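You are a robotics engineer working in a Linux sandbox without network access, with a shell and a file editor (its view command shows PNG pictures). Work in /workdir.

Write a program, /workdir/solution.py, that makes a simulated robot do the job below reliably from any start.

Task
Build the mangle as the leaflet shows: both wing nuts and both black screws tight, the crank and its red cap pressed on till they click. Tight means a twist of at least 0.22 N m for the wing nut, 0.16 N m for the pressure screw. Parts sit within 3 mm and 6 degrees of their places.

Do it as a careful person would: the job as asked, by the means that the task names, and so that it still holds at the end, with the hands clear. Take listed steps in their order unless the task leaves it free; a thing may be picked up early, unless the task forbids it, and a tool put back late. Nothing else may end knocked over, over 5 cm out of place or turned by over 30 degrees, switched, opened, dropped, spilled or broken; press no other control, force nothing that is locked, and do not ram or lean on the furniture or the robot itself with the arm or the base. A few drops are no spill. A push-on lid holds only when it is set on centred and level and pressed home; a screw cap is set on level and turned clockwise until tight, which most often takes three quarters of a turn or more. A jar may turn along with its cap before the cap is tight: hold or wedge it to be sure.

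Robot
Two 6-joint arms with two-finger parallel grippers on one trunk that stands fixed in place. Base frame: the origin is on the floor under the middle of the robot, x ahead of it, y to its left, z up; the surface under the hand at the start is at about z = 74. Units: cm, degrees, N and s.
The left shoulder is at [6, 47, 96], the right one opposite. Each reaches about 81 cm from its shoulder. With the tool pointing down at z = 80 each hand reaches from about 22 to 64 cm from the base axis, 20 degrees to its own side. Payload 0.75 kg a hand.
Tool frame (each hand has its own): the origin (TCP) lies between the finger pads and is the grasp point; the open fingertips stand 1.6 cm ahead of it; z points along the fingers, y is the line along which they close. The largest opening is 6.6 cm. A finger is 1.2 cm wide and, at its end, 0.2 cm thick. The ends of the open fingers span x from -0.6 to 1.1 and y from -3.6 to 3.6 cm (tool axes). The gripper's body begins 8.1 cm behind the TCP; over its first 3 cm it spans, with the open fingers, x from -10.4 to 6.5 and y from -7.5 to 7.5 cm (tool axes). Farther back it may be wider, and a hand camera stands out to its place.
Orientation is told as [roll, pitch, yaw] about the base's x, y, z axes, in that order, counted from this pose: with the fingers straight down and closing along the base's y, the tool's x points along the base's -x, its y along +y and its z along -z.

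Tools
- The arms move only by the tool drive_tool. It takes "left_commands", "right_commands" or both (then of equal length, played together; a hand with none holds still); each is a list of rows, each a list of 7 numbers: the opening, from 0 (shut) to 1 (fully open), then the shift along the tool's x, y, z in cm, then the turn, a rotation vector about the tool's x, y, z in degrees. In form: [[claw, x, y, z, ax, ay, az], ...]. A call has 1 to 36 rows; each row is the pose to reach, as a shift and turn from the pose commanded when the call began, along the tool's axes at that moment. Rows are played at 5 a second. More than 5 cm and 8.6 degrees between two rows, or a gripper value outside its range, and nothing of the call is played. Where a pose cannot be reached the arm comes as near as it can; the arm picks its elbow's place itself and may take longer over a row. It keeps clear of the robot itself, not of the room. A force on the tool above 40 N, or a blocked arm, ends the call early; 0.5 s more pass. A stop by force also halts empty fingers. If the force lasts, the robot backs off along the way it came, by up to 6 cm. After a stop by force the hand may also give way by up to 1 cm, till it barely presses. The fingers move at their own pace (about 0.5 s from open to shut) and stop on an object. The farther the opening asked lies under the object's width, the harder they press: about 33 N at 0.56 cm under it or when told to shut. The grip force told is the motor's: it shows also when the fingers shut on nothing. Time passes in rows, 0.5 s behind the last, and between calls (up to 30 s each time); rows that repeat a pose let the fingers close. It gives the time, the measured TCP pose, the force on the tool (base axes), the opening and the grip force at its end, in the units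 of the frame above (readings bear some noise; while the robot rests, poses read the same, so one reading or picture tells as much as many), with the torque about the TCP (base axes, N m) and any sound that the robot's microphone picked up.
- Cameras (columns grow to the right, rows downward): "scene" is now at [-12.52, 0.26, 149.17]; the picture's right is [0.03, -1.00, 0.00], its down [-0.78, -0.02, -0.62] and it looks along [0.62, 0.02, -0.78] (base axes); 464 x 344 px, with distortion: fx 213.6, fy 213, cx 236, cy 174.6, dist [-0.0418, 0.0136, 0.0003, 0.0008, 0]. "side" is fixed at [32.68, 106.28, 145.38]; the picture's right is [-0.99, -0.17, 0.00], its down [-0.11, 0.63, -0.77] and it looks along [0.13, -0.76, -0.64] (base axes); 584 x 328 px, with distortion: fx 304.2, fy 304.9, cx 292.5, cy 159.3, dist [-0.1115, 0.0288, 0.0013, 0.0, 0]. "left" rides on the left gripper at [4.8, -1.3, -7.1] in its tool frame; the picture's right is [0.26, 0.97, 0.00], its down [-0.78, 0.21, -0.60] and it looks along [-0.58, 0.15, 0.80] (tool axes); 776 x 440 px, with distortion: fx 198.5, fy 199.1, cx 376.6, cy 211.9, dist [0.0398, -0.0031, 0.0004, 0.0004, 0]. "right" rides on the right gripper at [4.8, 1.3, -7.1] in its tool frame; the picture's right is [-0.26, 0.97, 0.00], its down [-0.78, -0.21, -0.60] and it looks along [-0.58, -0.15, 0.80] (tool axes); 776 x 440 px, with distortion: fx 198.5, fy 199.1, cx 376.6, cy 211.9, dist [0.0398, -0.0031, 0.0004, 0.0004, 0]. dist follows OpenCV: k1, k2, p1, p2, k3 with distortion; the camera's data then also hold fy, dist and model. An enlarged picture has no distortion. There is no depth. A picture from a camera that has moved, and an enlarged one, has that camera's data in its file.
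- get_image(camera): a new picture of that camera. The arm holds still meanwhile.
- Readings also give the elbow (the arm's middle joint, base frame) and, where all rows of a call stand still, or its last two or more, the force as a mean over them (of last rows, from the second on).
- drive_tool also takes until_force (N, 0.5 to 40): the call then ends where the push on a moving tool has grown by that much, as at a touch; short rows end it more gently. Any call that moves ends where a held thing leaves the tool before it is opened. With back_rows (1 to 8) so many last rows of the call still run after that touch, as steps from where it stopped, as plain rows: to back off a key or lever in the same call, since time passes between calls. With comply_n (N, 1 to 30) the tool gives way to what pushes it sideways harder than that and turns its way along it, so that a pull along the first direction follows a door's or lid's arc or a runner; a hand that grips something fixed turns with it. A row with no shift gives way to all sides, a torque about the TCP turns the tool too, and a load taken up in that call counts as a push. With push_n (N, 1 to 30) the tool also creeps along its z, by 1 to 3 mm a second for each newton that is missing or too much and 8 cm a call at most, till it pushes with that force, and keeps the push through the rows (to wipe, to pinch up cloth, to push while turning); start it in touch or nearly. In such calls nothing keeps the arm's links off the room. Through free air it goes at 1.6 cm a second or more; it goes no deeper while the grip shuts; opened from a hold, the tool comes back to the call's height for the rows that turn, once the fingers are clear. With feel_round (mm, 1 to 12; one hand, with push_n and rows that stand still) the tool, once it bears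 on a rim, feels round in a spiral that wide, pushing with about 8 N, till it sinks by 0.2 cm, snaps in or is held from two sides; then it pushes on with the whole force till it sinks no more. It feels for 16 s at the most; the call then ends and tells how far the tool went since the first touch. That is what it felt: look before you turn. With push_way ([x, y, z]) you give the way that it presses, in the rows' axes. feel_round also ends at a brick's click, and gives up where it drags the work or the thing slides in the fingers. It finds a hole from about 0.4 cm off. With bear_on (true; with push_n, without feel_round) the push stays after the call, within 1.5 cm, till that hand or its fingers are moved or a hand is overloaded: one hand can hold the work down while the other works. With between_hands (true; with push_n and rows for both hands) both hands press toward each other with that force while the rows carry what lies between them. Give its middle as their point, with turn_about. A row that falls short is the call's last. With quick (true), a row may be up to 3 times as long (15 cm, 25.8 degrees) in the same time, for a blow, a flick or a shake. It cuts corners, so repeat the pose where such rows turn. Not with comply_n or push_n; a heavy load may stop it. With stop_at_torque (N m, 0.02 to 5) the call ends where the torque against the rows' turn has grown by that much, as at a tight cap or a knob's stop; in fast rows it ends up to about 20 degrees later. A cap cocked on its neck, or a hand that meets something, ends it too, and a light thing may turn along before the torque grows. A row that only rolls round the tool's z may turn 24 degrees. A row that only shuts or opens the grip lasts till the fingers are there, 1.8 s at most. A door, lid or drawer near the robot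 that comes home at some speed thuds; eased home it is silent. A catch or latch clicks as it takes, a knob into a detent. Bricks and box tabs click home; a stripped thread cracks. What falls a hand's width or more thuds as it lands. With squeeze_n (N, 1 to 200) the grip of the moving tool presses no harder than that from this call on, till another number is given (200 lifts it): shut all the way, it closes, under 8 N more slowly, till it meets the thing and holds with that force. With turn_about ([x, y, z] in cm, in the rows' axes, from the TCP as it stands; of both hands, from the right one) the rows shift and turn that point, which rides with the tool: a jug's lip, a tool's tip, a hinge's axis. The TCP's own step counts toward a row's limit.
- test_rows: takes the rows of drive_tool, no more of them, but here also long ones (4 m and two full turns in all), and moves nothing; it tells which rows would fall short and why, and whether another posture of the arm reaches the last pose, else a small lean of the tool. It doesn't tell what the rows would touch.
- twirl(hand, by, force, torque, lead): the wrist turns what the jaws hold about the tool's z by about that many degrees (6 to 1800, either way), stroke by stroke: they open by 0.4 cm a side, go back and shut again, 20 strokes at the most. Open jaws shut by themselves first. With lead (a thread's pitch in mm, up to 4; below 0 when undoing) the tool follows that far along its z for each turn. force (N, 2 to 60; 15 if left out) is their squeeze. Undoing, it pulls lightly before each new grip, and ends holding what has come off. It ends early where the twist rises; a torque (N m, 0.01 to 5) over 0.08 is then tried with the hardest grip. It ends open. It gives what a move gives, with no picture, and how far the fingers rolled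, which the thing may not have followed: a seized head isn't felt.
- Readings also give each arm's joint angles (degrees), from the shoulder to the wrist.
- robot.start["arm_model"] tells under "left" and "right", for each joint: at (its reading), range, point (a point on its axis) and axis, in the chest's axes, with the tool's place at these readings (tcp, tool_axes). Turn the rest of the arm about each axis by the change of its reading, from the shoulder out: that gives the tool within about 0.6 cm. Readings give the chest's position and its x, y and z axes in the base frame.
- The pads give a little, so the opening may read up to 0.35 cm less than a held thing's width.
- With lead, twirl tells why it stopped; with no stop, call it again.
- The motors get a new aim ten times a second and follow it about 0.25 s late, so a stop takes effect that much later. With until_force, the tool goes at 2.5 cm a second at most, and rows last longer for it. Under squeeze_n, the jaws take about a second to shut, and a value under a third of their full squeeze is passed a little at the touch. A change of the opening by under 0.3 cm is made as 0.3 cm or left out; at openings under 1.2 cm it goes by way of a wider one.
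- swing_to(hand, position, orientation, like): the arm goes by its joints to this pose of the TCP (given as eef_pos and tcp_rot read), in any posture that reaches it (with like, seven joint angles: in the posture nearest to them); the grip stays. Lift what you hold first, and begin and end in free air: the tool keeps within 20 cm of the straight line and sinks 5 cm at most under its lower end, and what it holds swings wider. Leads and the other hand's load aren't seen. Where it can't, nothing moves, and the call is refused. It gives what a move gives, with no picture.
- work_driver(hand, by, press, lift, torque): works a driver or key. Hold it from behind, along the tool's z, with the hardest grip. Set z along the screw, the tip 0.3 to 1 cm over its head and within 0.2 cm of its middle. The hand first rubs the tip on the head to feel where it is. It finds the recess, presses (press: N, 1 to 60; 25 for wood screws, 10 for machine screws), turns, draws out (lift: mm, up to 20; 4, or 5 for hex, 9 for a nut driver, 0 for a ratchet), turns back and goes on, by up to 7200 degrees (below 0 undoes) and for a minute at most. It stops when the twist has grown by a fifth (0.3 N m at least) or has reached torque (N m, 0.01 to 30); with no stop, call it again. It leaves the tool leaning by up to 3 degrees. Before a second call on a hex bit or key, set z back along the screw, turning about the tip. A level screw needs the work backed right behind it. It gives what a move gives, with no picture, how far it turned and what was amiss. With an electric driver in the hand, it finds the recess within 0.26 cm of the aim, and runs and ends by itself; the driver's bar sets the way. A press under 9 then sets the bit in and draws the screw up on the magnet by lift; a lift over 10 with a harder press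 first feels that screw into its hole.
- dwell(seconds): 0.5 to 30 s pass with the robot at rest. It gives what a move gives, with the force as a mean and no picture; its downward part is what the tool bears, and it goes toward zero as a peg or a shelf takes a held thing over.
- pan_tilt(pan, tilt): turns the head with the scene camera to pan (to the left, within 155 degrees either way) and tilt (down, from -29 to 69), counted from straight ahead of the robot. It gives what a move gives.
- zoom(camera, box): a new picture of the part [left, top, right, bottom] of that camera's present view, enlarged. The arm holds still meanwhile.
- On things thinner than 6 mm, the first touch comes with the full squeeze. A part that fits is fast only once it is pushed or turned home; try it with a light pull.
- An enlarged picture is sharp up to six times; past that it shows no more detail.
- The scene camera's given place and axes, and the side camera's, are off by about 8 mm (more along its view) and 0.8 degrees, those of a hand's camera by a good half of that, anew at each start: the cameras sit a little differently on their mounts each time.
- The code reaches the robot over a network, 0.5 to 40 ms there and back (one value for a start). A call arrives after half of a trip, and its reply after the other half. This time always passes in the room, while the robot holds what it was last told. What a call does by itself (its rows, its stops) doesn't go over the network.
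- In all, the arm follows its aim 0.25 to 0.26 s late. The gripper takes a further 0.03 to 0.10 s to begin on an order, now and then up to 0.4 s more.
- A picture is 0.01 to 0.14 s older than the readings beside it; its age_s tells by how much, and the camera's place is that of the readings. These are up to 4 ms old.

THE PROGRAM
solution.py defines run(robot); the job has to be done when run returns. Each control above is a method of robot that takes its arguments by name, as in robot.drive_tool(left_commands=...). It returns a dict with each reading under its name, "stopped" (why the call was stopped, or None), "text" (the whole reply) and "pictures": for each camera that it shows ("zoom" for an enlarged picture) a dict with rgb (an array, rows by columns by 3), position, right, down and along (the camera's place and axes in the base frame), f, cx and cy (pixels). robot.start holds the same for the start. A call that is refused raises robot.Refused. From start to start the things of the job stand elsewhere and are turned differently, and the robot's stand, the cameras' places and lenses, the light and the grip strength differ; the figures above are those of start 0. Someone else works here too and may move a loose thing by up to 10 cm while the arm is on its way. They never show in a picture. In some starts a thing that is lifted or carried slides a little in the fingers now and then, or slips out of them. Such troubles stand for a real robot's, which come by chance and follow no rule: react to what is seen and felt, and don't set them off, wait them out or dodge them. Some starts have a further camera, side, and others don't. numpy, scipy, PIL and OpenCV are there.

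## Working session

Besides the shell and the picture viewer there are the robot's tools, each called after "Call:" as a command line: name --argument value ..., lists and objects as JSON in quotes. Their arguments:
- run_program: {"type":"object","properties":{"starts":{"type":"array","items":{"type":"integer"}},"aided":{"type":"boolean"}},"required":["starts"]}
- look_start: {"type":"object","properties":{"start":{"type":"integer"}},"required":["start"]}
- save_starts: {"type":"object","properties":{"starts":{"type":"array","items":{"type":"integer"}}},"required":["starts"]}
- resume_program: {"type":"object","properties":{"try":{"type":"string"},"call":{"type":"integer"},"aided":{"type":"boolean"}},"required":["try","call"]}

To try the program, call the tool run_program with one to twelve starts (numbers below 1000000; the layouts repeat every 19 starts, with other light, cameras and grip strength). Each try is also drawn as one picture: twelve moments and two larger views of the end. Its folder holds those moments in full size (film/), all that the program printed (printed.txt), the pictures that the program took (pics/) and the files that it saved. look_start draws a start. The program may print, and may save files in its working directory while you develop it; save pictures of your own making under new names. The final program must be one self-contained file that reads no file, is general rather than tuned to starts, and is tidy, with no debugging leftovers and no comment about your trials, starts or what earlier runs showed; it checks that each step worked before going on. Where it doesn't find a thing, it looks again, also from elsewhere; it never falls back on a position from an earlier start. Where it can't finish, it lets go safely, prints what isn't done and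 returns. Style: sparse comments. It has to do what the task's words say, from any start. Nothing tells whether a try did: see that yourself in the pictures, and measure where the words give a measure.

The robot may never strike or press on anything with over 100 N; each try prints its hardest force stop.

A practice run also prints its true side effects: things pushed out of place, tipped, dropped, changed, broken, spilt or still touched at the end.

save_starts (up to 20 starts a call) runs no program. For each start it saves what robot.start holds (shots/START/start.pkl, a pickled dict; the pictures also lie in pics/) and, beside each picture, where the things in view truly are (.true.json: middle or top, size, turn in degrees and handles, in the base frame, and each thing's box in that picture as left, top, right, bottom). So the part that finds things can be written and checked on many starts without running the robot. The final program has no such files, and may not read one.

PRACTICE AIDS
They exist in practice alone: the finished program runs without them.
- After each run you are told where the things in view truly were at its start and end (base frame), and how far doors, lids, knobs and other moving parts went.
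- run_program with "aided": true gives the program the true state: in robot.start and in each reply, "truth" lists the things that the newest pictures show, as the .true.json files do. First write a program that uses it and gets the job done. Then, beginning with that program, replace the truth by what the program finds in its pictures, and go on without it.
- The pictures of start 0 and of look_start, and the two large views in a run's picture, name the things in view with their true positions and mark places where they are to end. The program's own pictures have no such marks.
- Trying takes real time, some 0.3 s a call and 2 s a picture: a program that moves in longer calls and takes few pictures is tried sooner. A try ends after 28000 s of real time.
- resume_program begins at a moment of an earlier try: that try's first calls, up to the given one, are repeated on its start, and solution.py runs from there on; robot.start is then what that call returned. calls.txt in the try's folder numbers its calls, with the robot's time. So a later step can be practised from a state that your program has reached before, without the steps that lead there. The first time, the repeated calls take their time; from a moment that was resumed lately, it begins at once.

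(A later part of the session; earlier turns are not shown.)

```bash
cd /workdir/dev; cat world.py shapes.py
```

```text
from shapes import *

# ---------------------------------------------------------------- what is where

DECK = np.array([(17.6, y, z) for y in range(-68, 69) for z in (78, 81, 83.8)]
                + [(6 + r * math.cos(a), k * 47 + r * math.sin(a), z) for k in (1, -1) for a in np.arange(-1.6, 1.7, 0.1)
                   for r, z in ((14.5, 78), (13, 83.8), (11, 87), (8, 91), (7, 95))])
SLOP = np.diag([0.05, 0.05, 0.05, 0.1, 0.1, 0.1]) ** 2
LARGE = [['frame'], ['top bar'], ['blue roller'], ['pan'], ['drive roller']]
SMALL = [['board'], ['block'], ['crank'], ['red bearing'], ['cap'], ['brass bearing'], ['button'], ['spring', 'wing nut']]


class Trouble(Exception):
    pass


class Lost(Exception):
    """A thing has left the hand, or is not where it was."""


class Bump(Exception):
    """An arm has been stopped on its way."""


class Barred(Trouble):
    """An arm cannot get where it is to go."""


class Mark:
    """A place on the table where a thing has lain still."""

    def __init__(self, T):
        self.T = T


class Thing:
    """A thing lies at a mark, sits at a place in another thing, or is in a hand."""

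    def __init__(self, name, T):
        self.name, self.kind = name, KINDS[name]
        self.shape, self.merged = self.kind.shape, []
        self.source = self.grasp = self.width = None
        self.lay(T)

    def lay(self, T):
        self.mark, self.host, self.seat = Mark(T), None, None

    def attach(self, host, seat):
        self.mark, self.host, self.seat = None, host, seat

    @property
    def T(self):
        return self.mark.T if self.host is None else self.host.T @ self.seat

    def within(self, other):
        return self is other or isinstance(self.host, Thing) and self.host.within(other)

    def carried_by(self, arm):
        return self.host is arm is not None or isinstance(self.host, Thing) and self.host.carried_by(arm)


class Head:
    """The scene camera, with the error of its mount."""
    sigmas, fix = np.array([0.8, 0.8, 1.2, 0.8, 0.8, 0.8]), np.eye(4)

    def __init__(self):
        self.errors, self.doubt = np.zeros(6), np.diag(self.sigmas ** 2)

    def forward(self, told):
        return told @ twist(self.errors)

    def rates(self, told):
        return np.eye(6)


class Sight:
    """A picture, the rig that bore the camera, and the camera's pose on that rig."""

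    def __init__(self, view, rig, q, lens, screens=()):
        self.view, self.rig, self.q, self.lens, self.screens = view, rig, q, lens, list(screens)

    @property
    def camera(self):
        return self.rig.fix @ self.rig.forward(self.q) @ self.lens


def levelled(T, like):
    """A pose put at the height and the tilt of another."""
    return pose((*T[:2, 3], like[2, 3]), swivel(T[:3, :3] @ like[2, :3], EZ) @ T[:3, :3])


def grounded(T, eye, like):
    """A pose moved along the line of sight to the height of another, and levelled."""
    return levelled(pose(eye + (T[:3, 3] - eye) * (like[2, 3] - eye[2]) / (T[2, 3] - eye[2]), T[:3, :3]), like)


def stitch(whole, tiles, scale=8.0, low=(16, -58), high=(94, 104)):
    """Joins pictures taken from one point into one that looks straight down."""
    eye = whole.told[:3, 3]
    w, h = round((high[1] - low[1]) * scale), round((high[0] - low[0]) * scale)
    v, u = np.mgrid[:h, :w].reshape(2, -1)
    points = np.c_[high[0] - v / scale, high[1] - u / scale, np.full(w * h, TABLE)]
    total, weights, base = np.zeros((h, w, 3), np.float32), np.full((h, w, 1), 1e-9, np.float32), None
    for view in [whole] + tiles:
        uv = view.project(apply(inv(view.told), points)).reshape(h, w, 2).astype(np.float32)
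        image = cv2.remap(view.rgb, uv, None, cv2.INTER_CUBIC).astype(np.float32)
        edge = np.minimum(uv, np.float32((view.w - 1, view.h - 1)) - uv).min(2)
        weight = ramp(edge, 2, 30)[..., None] ** 2
        if base is None:
            base, weight = image, weight * 1e-3
        else:
            fair = (edge > 8) & (base.min(2) > 70) & (np.maximum(base, image).max(2) < 240)
            if fair.sum() > 500:
                image *= np.median(base[fair] / (image[fair] + 0.5), axis=0)
        total += weight * image
        weights += weight
    return dict(rgb=np.clip(total / weights, 0, 255).astype(np.uint8), f=scale * (eye[2] - TABLE), position=eye,
                cx=(high[1] - eye[1]) * scale + 0.5, cy=(high[0] - eye[0]) * scale + 0.5, right=-EY, down=-EX, along=-EZ)


def table_tint(view, camera):
    """The table's colour in a picture, or None if little of the table is in it."""
    uv = np.mgrid[0:view.w:4, 0:view.h:4].reshape(2, -1).T
    d = view.rays(uv) @ camera[:3, :3].T
    p = camera[:3, 3] + d * ((TABLE - camera[2, 3]) / d[:, 2:])
    uv = uv[(d[:, 2] < 0) & (p[:, 0] > 27) & (p[:, 0] < 62) & (p[:, 1] > -30) & (p[:, 1] < 70)]
    chroma, light = view.chroma[uv[:, 1], uv[:, 0]], view.light[uv[:, 1], uv[:, 0]]
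    return np.median(chroma[light > np.median(light)], axis=0) if len(uv) > 300 else None


class World:
    def __init__(self):
        self.things, self.sightings = [], []
        self.head = Head()
        self.top, self.hidden, self.backdrop = None, np.array([[0, 0, 99.0]]), np.zeros((0, 3))

    def all(self, name):
        return [t for t in self.things if t.name == name]

    @property
    def frame(self):
        return self.all('frame')[0]

    def parts_of(self, thing):
        return [t for t in self.things if t.within(thing)]

    def screens(self, sight, skip=()):
        """All that may stand between a camera and a thing, in the camera's frame."""
        back = inv(sight.camera)
        return sight.screens + [(t.shape, back @ t.T) for t in self.things if t not in skip]

    def outline_table(self, sight):
        """The table's edges are the first long straight lines outward from its middle."""
        view = sight.view
        edges = np.minimum(tinted_norm(cv2.morphologyEx(view.smooth, cv2.MORPH_GRADIENT, np.ones((5, 5)))), 30)

        def lines(out, distances, along, slope):
            out, side = rot((0, 0, slope)) @ out, rot((0, 0, slope + 90)) @ out
            p = distances[:, None, None] * out + along[:, None] * side + TABLE * EZ
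            uv = view.project(apply(inv(sight.camera), p.reshape(-1, 3))).reshape(len(distances), -1, 2)
            return np.percentile(cv2.remap(edges, uv.astype(np.float32), None, cv2.INTER_LINEAR, borderValue=30), 15, axis=1)

        sides = ((-EX, np.arange(-33, -17, 0.2), np.arange(-65, 30.0)), (EY, np.arange(62, 106, 0.2), np.arange(-68, -30.0)),
                 (-EY, np.arange(25, 60, 0.2), np.arange(30, 68.0)))
        slope = max(np.arange(-4, 4.1, 0.25), key=lambda slope: lines(*sides[0], slope).sum())
        self.top = np.array([(1, 0, -84)] + [(*(rot((0, 0, slope)) @ out)[:2], -distances[found.argmax() if found.any() else -1] - 0.2)
                                            for out, distances, along in sides
                                            for found in [lines(out, distances, along, slope) > 9]])

    def cloud(self, skip=(), arm=None):
        """Points on all things, but for some and for what an arm carries."""
        return np.vstack([apply(t.T, t.kind.cloud) for t in self.things if t not in skip and not t.carried_by(arm)]
                         + [self.backdrop, DECK])

    def inland(self, points):
        """How far points lie inside the table's edge, and outside the stretch that the leaflet hides."""
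        points = np.atleast_2d(points)[:, :2]
        inside, outside = ((points @ planes[:, :2].T + planes[:, 2]).max(1) for planes in (self.top, self.hidden))
        return np.minimum(-inside, outside)

    def outline_leaflet(self, sight):
        """What stands pale and unknown behind the frame is the leaflet."""
        plan = Plan(sight.view, sight.camera, (52, 22), np.array([40, 82]), TABLE, 2, self.screens(sight))
        pale = (plan.like('table') < 0.5) & (plan.like('cream') + plan.like('white') > 0.7)
        points = np.argwhere(cv2.morphologyEx(pale.astype(np.uint8), cv2.MORPH_OPEN, np.ones((3, 3))))[:, ::-1]
        points = points / plan.scale + plan.corner
        local = apply(inv(self.frame.T), np.c_[points, np.zeros(len(points))])
        points = points[(local[:, 1] > 9) & (np.abs(points[:, 1] - self.frame.T[1, 3] * points[:, 0] / self.frame.T[0, 3]) < 32)]
        if len(points) > 100:
            hull = ConvexHull(points)
            self.hidden = hull.equations - (0, 0, 1.0)
            columns = np.round(points[:, 1] / 1.5)
            self.backdrop = np.array([(points[columns == c, 0].min() + 0.5, 1.5 * c, TABLE + z)
                                      for c in np.unique(columns) for z in np.arange(0, 32, 1.5)])

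    def leeway(self, sight, X, shift_sigma, yaw_sigma):
        """What is known beforehand of a thing that lies on the table at X in the camera's frame."""
        A = carry(inv(sight.lens @ X))
        J = sight.rig.rates(sight.q)
        up = carry(pose(R=(sight.camera @ X)[:3, :3].T))
        loose = up @ np.diag([shift_sigma, shift_sigma, 0.06, 0.2, 0.2, yaw_sigma]) ** 2 @ up.T
        return np.linalg.inv(A @ (J @ sight.rig.doubt @ J.T + SLOP) @ A.T + loose)

    def polish(self, sight, kind, T, others, spread_cm=0.6):
        """Fits the edges of a thing that lies near T."""
        X = inv(sight.camera) @ T
        prior = self.leeway(sight, X, spread_cm, 6 if kind.period or abs(T[2, 2]) < 0.99 else 0.5)
        reach = int(np.clip(spread_cm * sight.view.f[0] / apply(X, kind.shape.middle)[2], 4, 24))
        return refine(sight.view, kind.shape, X, prior, others, (reach, max(3, reach // 2), 3))

    def track(self, sight, thing, prior, radius):
        """Fits a thing that is thought to be within radius (cm) of where it is believed to be."""
        X, view, others = inv(sight.camera) @ thing.T, sight.view, self.screens(sight, [thing, *thing.merged])
        pixels = radius * view.f[0] / max(np.linalg.norm(apply(X, thing.shape.middle)), 5)
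        starts = [X] + ([T for _, T in slide(view, thing.shape, X, pixels, others, 3)] if pixels > 7 else [])
        reach = int(np.clip(pixels / 2, 6, 20))
        fits = [refine(view, thing.shape, T, prior, others, (reach, reach // 2 + 1, 3), X) for T in starts]
        return max(fits, key=lambda f: f.score * min(f.count, 0.7 * fits[0].count + 1))

    def find(self, sight, kind, middle, half, skip=(), yaws=None, rest=None):
        """The likeliest thing of a kind in a stretch of table: its score and its fit."""
        others, rest = self.screens(sight, skip), kind.rests[0] if rest is None else rest
        shape, half = kind.shape, np.broadcast_to(half, 2).astype(float)
        period = kind.period if abs(rest[2, 2]) > 0.99 else 360
        step = 0 if not period else 30 if kind.size < 2.5 else 15 if kind.size < 6 else 8
        angles = [0] if not period else np.arange(0, period, step) if yaws is None else yaws
        centre = apply(rest, shape.middle)
        plan = Plan(sight.view, sight.camera, middle, half + 1.5 * kind.size + 3, centre[2], 8 if kind.size < 6 else 3, others)
        mass = cv2.GaussianBlur(plan.like(kind.colour) * plan.known, (0, 0), min(0.4 * kind.size, 2) * plan.scale)
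        cells, found = np.ceil(half / 7).astype(int), []
        for cell in np.ndindex(*cells):
            at, reach = middle[:2] + half * ((2 * np.array(cell) + 1) / cells - 1), (half / cells).max()
            a, b = (np.maximum((at + k * reach - plan.corner) * plan.scale, 0).astype(int) for k in (-1, 1))
            if mass[a[1]:b[1] + 1, a[0]:b[0] + 1].max() > 0.1:
                poses = [flat(*at, 0, yaw) @ shift(-centre[0], -centre[1], 0) @ rest for yaw in angles]
                tries = sorted((plan.match(shape, T, reach) for T in poses), key=lambda m: -m[0])
                found += [m for m in tries[:3] if self.inland(m[1][:3, 3])[0] > 0]
        best = (0.0, None)
        for _, T in sorted(found, key=lambda m: -m[0])[:5]:
            poses = [pose(T[:3, 3], rot((0, 0, a * step)) @ T[:3, :3]) for a in ((-0.33, 0, 0.33) if step else (0,))]
            fill, T = max((plan.match(shape, P, 0.3 * kind.size + 0.5) for P in poses), key=lambda m: m[0])
            fit = self.polish(sight, kind, T, others, 0.3 + 0.03 * kind.size)
            fit.fill, fit.rest = fill, rest
            score = math.sqrt(max(fill, 0) * fit.score)
            if score > best[0]:
                best = (score, fit)
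        return best

    def touches(self, thing, T):
        return cKDTree(self.cloud(self.parts_of(thing))).query(apply(T, thing.kind.cloud))[0].min() < 0.9

    def search(self, sights, thing, middle, half):
        """Looks for a thing however it lies, on the table or on another, and takes the best match as its place; gives the score."""
        kind, own, found = thing.kind, self.parts_of(thing), []
        for sight, lift, rest in product(sights, (0, 1.7), kind.rests):
            score, fit = self.find(sight, kind, middle, half, own, rest=shift(0, 0, lift) @ rest)
            T = grounded(sight.camera @ fit.T, sight.camera[:3, 3], fit.rest) if fit else None
            if score > 0.27 and (not lift or thing.name != 'frame' and self.touches(thing, T)):
                tries = [self.find(other, kind, apply(T, kind.shape.middle), 0.4, own, [0], pose(T[2, 3] * EZ, T[:3, :3]))
                         for other in sights if other is not sight] + [(score, fit)]
                value = sum(max(f.fill, 0) * f.score ** 2 * f.count for _, f in tries if f)
                found.append((value * (1 + 0.05 * (rest[2, 2] > 0.99) - 0.03 * lift), max(s for s, _ in tries), T))
        _, score, T = max(found, key=lambda f: f[0], default=(0, 0.0, thing.T))
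        self.values = sorted(((round(v), round(float(T[2, 2]), 2), round(float(T[2, 3]) - 74, 1)) for v, _, T in found), reverse=True)[:5]  #DBG
        thing.lay(T @ turn(0, 0, 180) if thing.name == 'frame' and T[0, 1] < 0 else T)
        return score

    def find_bore(self, sights, cap):
        """The two ends of the cap look alike, but for the dark bore in one."""
        ends = (cap.T, cap.T @ shift(0, 0, cap.kind.high[2]) @ turn(180, 0, 0))
        sight, n = min(product(sights, (0, 1)), key=lambda pair: unit((inv(ends[pair[1]]) @ pair[0].camera)[:3, 3])[2])
        X = self.polish(sight, cap.kind, ends[n], self.screens(sight, [cap])).T
        bore, rim = (np.median(ndimage.map_coordinates(sight.view.light, sight.view.project(apply(X, ring(0, 0, 0, r))).T[::-1], order=1))
                     for r in (0.3, 0.87))
        self.values = (round(bore - rim, 2), n)  #DBG
        cap.lay(ends[n if bore < rim - 0.25 else 1 - n])

    def find_perch(self, sight, thing):
        """Fits a thing that may lean on others in all its freedom."""
        kind, others = thing.kind, self.screens(sight, self.parts_of(thing))
        X, middle = inv(sight.camera) @ thing.T, shift(*kind.shape.middle)
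        a, b = np.minimum(120 / (kind.high - kind.low)[1::-1], 20)
        fits = [refine(sight.view, kind.shape, X @ middle @ turn(*tilt, 0) @ inv(middle), spread(0.8, 0.8, 0.8, a, b, 5), others, (20, 10, 5, 3))
                for tilt in ((0, 0), (a, 0), (-a, 0), (0, b), (0, -b))]
        fit = max(fits, key=lambda f: f.score)
        if fit.score > self.polish(sight, kind, thing.T, others).score + 0.08:
            thing.lay(sight.camera @ fit.T)

    def note(self, sight, thing, fit):
        """Records a sighting of a thing on the table, and betters the calibration with all sightings."""
        X = sight.lens @ fit.T
        A = carry(inv(X))
        ray = np.r_[inv(fit.T)[:3, 3], 0, 0, 0] * (0.002 + 0.015 / thing.kind.size)
        cover = np.linalg.inv(fit.info / 6 + np.eye(6) * 1e-3) + A @ SLOP @ A.T + np.outer(ray, ray)
        self.sightings.append((sight.rig, sight.q, X, A, np.linalg.inv(cover), thing.mark))

    def sighted(self, mark):
        return any(s[5] is mark for s in self.sightings)

    def calibrate(self, rounds=2):
        rigs, marks = ({id(s[k]): s[k] for s in self.sightings} for k in (0, 5))
        sizes = [len(r.sigmas) for r in rigs.values()] + [3] * len(marks)
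        where = {key: np.arange(a, a + n) for key, a, n in zip([*rigs, *marks], np.cumsum([0] + sizes), sizes)}
        for _ in range(rounds):
            H, g = np.eye(sum(sizes)) * 1e-3, np.zeros(sum(sizes))
            for key, rig in rigs.items():
                H[where[key], where[key]] += 1 / rig.sigmas ** 2
                g[where[key]] -= rig.errors / rig.sigmas ** 2
            for rig, q, X, A, W, mark in self.sightings:
                r = untwist(inv(mark.T) @ rig.forward(q) @ X)
                across = carry(pose(R=mark.T[:3, :3].T))[:, [0, 1, 5]]
                J, i = np.c_[A @ rig.rates(q), -across], np.r_[where[id(rig)], where[id(mark)]]
                JW = J.T @ W / math.sqrt(1 + r @ W @ r / 16)
                H[np.ix_(i, i)] += JW @ J
                g[i] -= JW @ r
            doubt = np.linalg.inv(H)
            x = doubt @ g
            for key, rig in rigs.items():
                rig.errors, rig.doubt = rig.errors + x[where[key]], doubt[np.ix_(where[key], where[key])]
            for key, mark in marks.items():
                dx, dy, yaw = x[where[key]]
                mark.T = pose(mark.T[:3, 3] + (dx, dy, 0), rot((0, 0, yaw)) @ mark.T[:3, :3])

    def take_stock(self, sight, groups=LARGE + SMALL, middle=np.array([48.0, 22.0]), half=(26, 72)):
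        """Finds the things that are not yet known."""
        for group in groups:
            while True:
                names = [n for n in group if len(self.all(n)) < KINDS[n].count]
                tries = [(*self.find(sight, KINDS[n], middle, half), n) for n in names if n != 'drive roller']
                for blue in self.all('blue roller') if names == ['drive roller'] else []:
                    yaws = yaw_of(blue.T) + np.array([0, 180])
                    tries = [(*self.find(sight, KINDS[names[0]], apply(blue.T, (0, k * 7.5, 0)), 2, yaws=yaws), names[0])
                             for k in (1, -1)]
                score, fit, name = max(tries, key=lambda t: t[0], default=(0, None, None))
                if score < 0.3:
                    break
                self.add(sight, name, fit)

    def add(self, sight, name, fit):
        T = grounded(sight.camera @ fit.T, sight.camera[:3, 3], fit.rest)
        if name == 'frame' and T[0, 1] < 0:
            T, fit.T, fit.info = T @ turn(0, 0, 180), fit.T @ turn(0, 0, 180), carry(turn(0, 0, 180)) @ fit.info @ carry(turn(0, 0, 180))
        thing = Thing(name, T)
        self.things.append(thing)
        self.note(sight, thing, fit)
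        if name == 'block':
            for k in (1, -1):
                self.things.append(Thing('screw', T))
                self.things[-1].attach(thing, shift(k * SCREW_X, 0, SCREW_REST))
        if name == 'drive roller' and self.all('blue roller'):
            self.things.append(Thing('rack', levelled(pose((T + self.all('blue roller')[0].T)[:3, 3] / 2, T[:3, :3]), shift(0, 0, TABLE))))
        return thing
from vis import *

# ---------------------------------------------------------------- the hand and the parts (cm)

TABLE = 74.0
TIP = 1.6
PAD_X = 0.3


def finger_shapes():
    wedge = np.array([(0.874, 0, TIP), (-0.146, 0, TIP), (1.746, 0.427, -3), (-1.744, 0.427, -3),
                      (0.874, 0.065, TIP), (-0.146, 0.065, TIP), (1.773, 2.129, -3), (-1.744, 2.129, -3)])
    root = np.array([(x, y, z) for x, z in ((1.75, -3), (-1.75, -3), (1.9, -4), (1.9, -9), (-1.9, -9), (-2.3, -5.3))
                     for y in (0.5, 2.13 if z == -3 else 2.6)])
    hump = np.array([(1.92 + 0.9 * math.cos(a), y, -5.15 + 0.9 * math.sin(a)) for a in np.arange(10) * np.pi / 5
                     for y in (0.6, 2.6)])
    return [[s * (1, k, 1) for s in (wedge, root, hump)] for k in (1, -1)]


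FINGERS = [Shape([], plain=s) for s in finger_shapes()]


BODY = Shape([], plain=[
    np.vstack([box(-1.9, 1.9, -7.7, 7.7, -10.1, -7.7), box(-2.5, 2.2, -7.7, 7.7, -10.1, -9.5), box(-3.4, 3, -2, 2, -10.1, -9.5)]),
    box(-3.5, 2.6, -2.6, 2.6, -14, -9.5), box(-3.5, 3.5, -3.5, 3.5, -23, -14),
    slab(-2.2, 2.2, [(-10.4, -9.6), (-11.45, -12.1), (-8.1, -13.8), (-3.3, -13.8), (-3.3, -10.2)])[:, [1, 0, 2]],
    slab(-2.1, 2.1, [(1.9, -8.4), (5.7, -7.3), (6.65, -8.5), (5.15, -9.7), (1.9, -9.4)])[:, [1, 0, 2]]])


def fingers(T, opening):
    return [(f, T @ shift(0, k * opening / 2, 0)) for f, k in zip(FINGERS, (1, -1))]


def find_mount(view, told, opening):
    """The tool's true pose in the hand camera's frame, from the outline of the fingertips."""
    solids = [s[0] + (0, k * opening / 2, 0) for s, k in zip(finger_shapes(), (1, -1))]
    tips = Shape(solids, step=0.12, only=lambda p: p[:, 2] > -2.6)
    prior = spread(0.4, 0.4, 0.5, 0.3, 0.3, 0.3)
    fits = [refine(view, tips, T, prior, reaches=(20, 10, 5, 3), anchor=told)
            for _, T in slide(view, tips, told, 0.11 * view.f[0], keep=3)]
    return max(fits, key=lambda f: f.score)


WALL_X, STUD_Y, POST_TOP, STUD_TOP = 10.5, 3.1, 16.6, 19.6
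FLOOR, SLOT_FOOT, BRACKET_TOP, BRACKET_PIN_Y, BAR = 1.6, 4.6, 7.2, 6.8, 1.15


def frame_shape(topped=False):
    half = [slab(9.8, 11.2, [(0.82, SLOT_FOOT), (4.6, SLOT_FOOT), (4.6, 12.6), (1.5, 12.6), (0.82, 11.83)]),
            box(9.8, 11.2, 1.5, 4.6, 12.6, POST_TOP - 0.1),
            slab(9.8, 11.2, [(4.6, SLOT_FOOT), (8.6, 6.63), (8.6, BRACKET_TOP), (4.6, BRACKET_TOP)]),
            lathe([(BRACKET_TOP, 0.3), (8.6, 0.3), (8.75, 0.16)], WALL_X, BRACKET_PIN_Y, 12)]
    wall = mirrored(half, 1) + [slab(9.8, 11.2, [(-6.35, FLOOR), (6.35, FLOOR), (4.6, SLOT_FOOT), (-4.6, SLOT_FOOT)]),
                                box(8.62, 8.92, -5.16, 5.16, FLOOR, 2.15)]
    solids = mirrored(wall, 0) + mirrored([box(-8.92, 8.92, 5.16, 5.46, FLOOR, 2.15)], 1)
    solids.append(np.vstack([box(-12.17, 12.17, -7.41, 7.41, 0.48, 1.48), box(-12.05, 12.05, -7.3, 7.3, 0.36, FLOOR)]))
    for k in (1, -1):
        solids.append(lathe([(POST_TOP - 0.1, 0.38), (19.48, 0.38), (19.63, 0.24)], k * WALL_X, k * STUD_Y, 12))
        solids.append(lathe([(POST_TOP - 0.1, 0.37), (17.5, 0.37), (17.65, 0.23)], k * WALL_X, -k * STUD_Y, 12))
    more, holes = ([s + (0, 0, POST_TOP) for s in part] if topped else [] for part in bar_parts())
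    return Shape(solids + more, holes, step=0.25, only=lambda p: p[:, 2] > 0.9,
                 colours=['green'] * (len(solids) - 4) + ['steel'] * 4 + ['green'] * len(more))


def cheeks():
    """A bearing: two notched flanges and the web between them."""
    r, zc = 0.66, 1.82
    arc = [(r * math.cos(a), zc - r * math.sin(a)) for a in np.radians([0, 30, 60, 90])]
    half = [slab(0.79, 1.18, [(0.98, 2.2), (1.9, 2.2), (1.9, 0), (r, 0), (r, 1.86)])]
    half += [slab(0.79, 1.18, [a, b, (b[0], 0), (a[0], 0)]) for a, b in zip(arc, arc[1:])]
    return mirrored(mirrored(half, 1), 0) + [box(-0.79, 0.79, -0.745, 0.745, 0.01, 1.08)]


def lying(profile, n=24):
    return lathe(profile, n=n)[:, [2, 0, 1]]


def roller_shape(colour, end):
    body = lying([(-8.5, 1.9), (-8.4, 2.0), (8.4, 2.0), (8.5, 1.9)])
    steel = [lying([(-12.4, 0.48), (-12.28, 0.6), (end - 0.12, 0.6), (end, 0.48)], 16)]
    if end > 13:
        steel += [lying([(a, r), (b, r)], 16) for a, b, r in ((-9.0, -8.5, 1.0), (8.5, 9.0, 1.0), (11.85, 12.45, 0.9))]
    return Shape([body] + steel, step=0.15, colours=[colour] + ['steel'] * len(steel))


def pan_shape():
    def rim(x, y, r, z):
        return np.array([(sx * (x - r) + r * math.cos(a), sy * (y - r) + r * math.sin(a), z)
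                         for k, (sx, sy) in enumerate(((1, 1), (-1, 1), (-1, -1), (1, -1)))
                         for a in (k + np.arange(4) / 3) * np.pi / 2])
    return Shape([np.vstack([rim(8.45, 4.95, 0.45, 0), rim(8.48, 4.98, 0.45, 1.98)])], [rim(8.23, 4.73, 0.25, 1.981)],
                 step=0.2, colours='white')


def bar_parts():
    rib = np.array([(k * x, y, z) for k in (1, -1) for y in (0.5, -0.5)
                    for x, z in ((7.8, BAR), (7.8, 1.6), (5.5, 2.22), (2.5, 2.5), (0.1, 2.58))])
    holes = [ring(k * WALL_X, j * STUD_Y, BAR + 0.001, 0.44, 12) for k in (1, -1) for j in (-1, 0, 1)]
    return mirrored([box(9.2, 11.8, -4.6, 4.6, 0, BAR)], 0) + [box(-9.2, 9.2, -1.3, 1.3, 0, BAR), rib], holes


def board_shape():
    tongue = slab(-8.52, 8.52, [(1.97, 0), (3.98, 0), (3.98, 0.58), (2.9, 0.97), (1.97, 0.97)])
    return Shape([box(-11.8, 11.8, -1.79, 1.98, 0, 0.97), tongue],
                 [ring(k * WALL_X, 0, 0.971, 0.37, 12) for k in (1, -1)], step=0.15, colours='wood')


def nut_shape():
    wing = np.array([(x, y, z) for y in (-0.17, 0.17)
                     for x, z in ((0.7, 0.23), (1.61, 0.79), (1.7, 1.95), (1.22, 1.95), (0.61, 1.17))])
    return Shape([lathe([(0, 0.81), (1.17, 0.81)])] + mirrored([wing], 0), [ring(0, 0, 1.171, 0.44)],
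                 step=0.08, colours='steel')


KNOB_Z, KNOB_TOP = 4.9, 6.02


def screw_shape():
    lobe = np.array([(k * (x - d), j * y, z) for z, d in ((KNOB_Z, 0), (KNOB_TOP - 0.12, 0), (KNOB_TOP, 0.12))
                     for x, y in ((1.58, 0.12), (1.45, 0.36), (1.12, 0.65)) for k in (1, -1) for j in (1, -1)])
    return Shape([apply(turn(0, 0, 60 * k), lobe) for k in range(3)] + [lathe([(0, 0.26), (0.12, 0.38), (KNOB_Z, 0.38)], n=12)],
                 step=0.1, colours=['black'] * 3 + ['steel'])


HUB = 1.6


def crank_shape():
    grip = lathe([(0.95, 0.68), (3.0, 1.03), (6.25, 1.03), (6.8, 0.6)], 4.76, 0, 24)
    return Shape([lathe([(0, 1.2), (HUB, 1.2)], n=24), box(0, 5.3, -0.78, 0.78, 0, 0.95), grip],
                 [ring(0, 0, HUB + 0.001, 0.64)], step=0.1, colours=['green', 'green', 'wood'])


def resting_poses(shape, centre, period):
    """The ways in which a thing comes to rest on the table, other than upright."""
    planes, found = ConvexHull(shape.vertices).equations, []
    heights = -planes @ np.r_[centre, 1]
    for plane, height in sorted(zip(planes, heights), key=lambda p: p[1]):
        n = plane[:3]
        azimuth = wrap(math.degrees(math.atan2(n[1], n[0])) - 10, period) + 10 if period and abs(n[2]) < 0.999 else 0
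        R = rot((0, angle(n, -EZ), 0)) @ rot((0, 0, -azimuth))
        stable = (planes @ np.r_[centre + height * n, 1]).max() < 1e-6 and height < heights.min() + 1.2
        alike = np.ptp(np.sort(shape.vertices @ R[2]) - np.sort(shape.vertices[:, 2])) < 0.03
        if stable and not alike and all(angle(R[2], T[2, :3]) > 17 for T in [np.eye(4)] + found):
            found.append(pose((0, 0, TABLE - plane[3]), R))
    return found


class Kind:
    """A sort of thing: its shape, the colour to look for, the turn after which it repeats, its heights at rest."""

    def __init__(self, shape, colour, period, count=1, heights=(0.0,), tumbles=True):
        self.shape, self.colour, self.period, self.count = shape, colour, period, count
        self.low, self.high = shape.vertices.min(0), shape.vertices.max(0)
        self.size = np.linalg.norm((self.high - self.low)[:2]) / 2
        self.boxes = [(s.min(0), s.max(0)) for s in (shape.solids if self.size > 5 else [shape.vertices])]
        grid = np.stack(np.meshgrid(*[np.linspace(a + 0.05, b - 0.05, math.ceil((b - a) / 1.1) + 1)
                                      for a, b in zip(self.low, self.high)]), -1).reshape(-1, 3)
        points = np.vstack([shape.vertices, shape.points, grid[shape.contains(grid)]])
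        self.cloud = points[np.unique(np.round(points / 0.6), axis=0, return_index=True)[1]]
        self.rests = [shift(0, 0, TABLE + height) for height in heights]
        if tumbles:
            hulls = [ConvexHull(solid) for solid in shape.solids]
            centre = np.average([h.points[h.vertices].mean(0) for h in hulls], 0, [h.volume for h in hulls])
            self.rests += resting_poses(shape, centre, period)
        self.on_table = [n for n, T in enumerate(self.rests) if apply(T, shape.vertices)[:, 2].min() < TABLE + 0.1]


SCREW_X, SCREW_REST = 3.05, 0.6
KINDS = {
    'frame': Kind(frame_shape(), 'green', 180, tumbles=False),
    'top bar': Kind(Shape(*bar_parts(), step=0.15, colours='green'), 'green', 180, tumbles=False),
    'blue roller': Kind(roller_shape('blue', 12.4), 'blue', 180, 1, (2.8, 2.0), False),
    'drive roller': Kind(roller_shape('cream', 15.3), 'cream', 360, 1, (2.8, 2.0), False),
    'rack': Kind(Shape(mirrored([box(4.6, 6.4, -6.3, 6.3, 0, 1.8)], 0) + [box(-4.6, 4.6, -0.6, 0.6, 0, 0.7)],
                       colours='wood'), 'wood', 180, tumbles=False),
    'board': Kind(board_shape(), 'wood', 360, 2),
    'pan': Kind(pan_shape(), 'white', 180, tumbles=False),
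    'block': Kind(Shape([box(-5, 5, -2, 2, 0, 3)], step=0.15, colours='wood'), 'wood', 180, tumbles=False),
    'screw': Kind(screw_shape(), 'black', 60, 2, (SCREW_REST,)),
    'crank': Kind(crank_shape(), 'green', 360),
    'red bearing': Kind(Shape([s * (1, 1, -1) + (0, 0, 2.2) for s in cheeks()]
                              + [lathe([(2.19, 0.6), (3.2, 0.6), (3.4, 0.4)])], step=0.1, colours='red'), 'red', 180, 2),
    'cap': Kind(Shape([lathe([(0, 1.07), (1.25, 1.07), (1.36, 0.9), (1.45, 0.5)], n=24)],
                      [ring(0, 0, -0.001, r)[::-1] for r in (0.62, 1.07)], step=0.08, colours='red', creases=False), 'red', 0),
    'brass bearing': Kind(Shape(cheeks(), step=0.1, colours='brass'), 'brass', 180, 2),
    'button': Kind(Shape([lathe([(0.72, 1.1), (1.4, 1.1), (1.5, 1.0)], n=24), lathe([(0, 0.42), (0.2, 0.62), (0.72, 0.62)])],
                         [ring(0, 0, 1.501, 1.03)] + [ring(0, 0, z, r)[::-1] for z, r in ((-0.001, 0.42), (0.719, 0.64), (0.719, 1.1))],
                         step=0.08, colours='brass', creases=False), 'brass', 0, 2),
    'spring': Kind(Shape([lathe([(0, 0.85), (0.12, 0.97), (2.7, 0.97), (2.82, 0.85)], n=24)], step=0.08, colours='steel',
                         creases=False), 'steel', 0, 2),
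    'wing nut': Kind(nut_shape(), 'steel', 180, 2),
}
TOPPED_FRAME = frame_shape(True)
```

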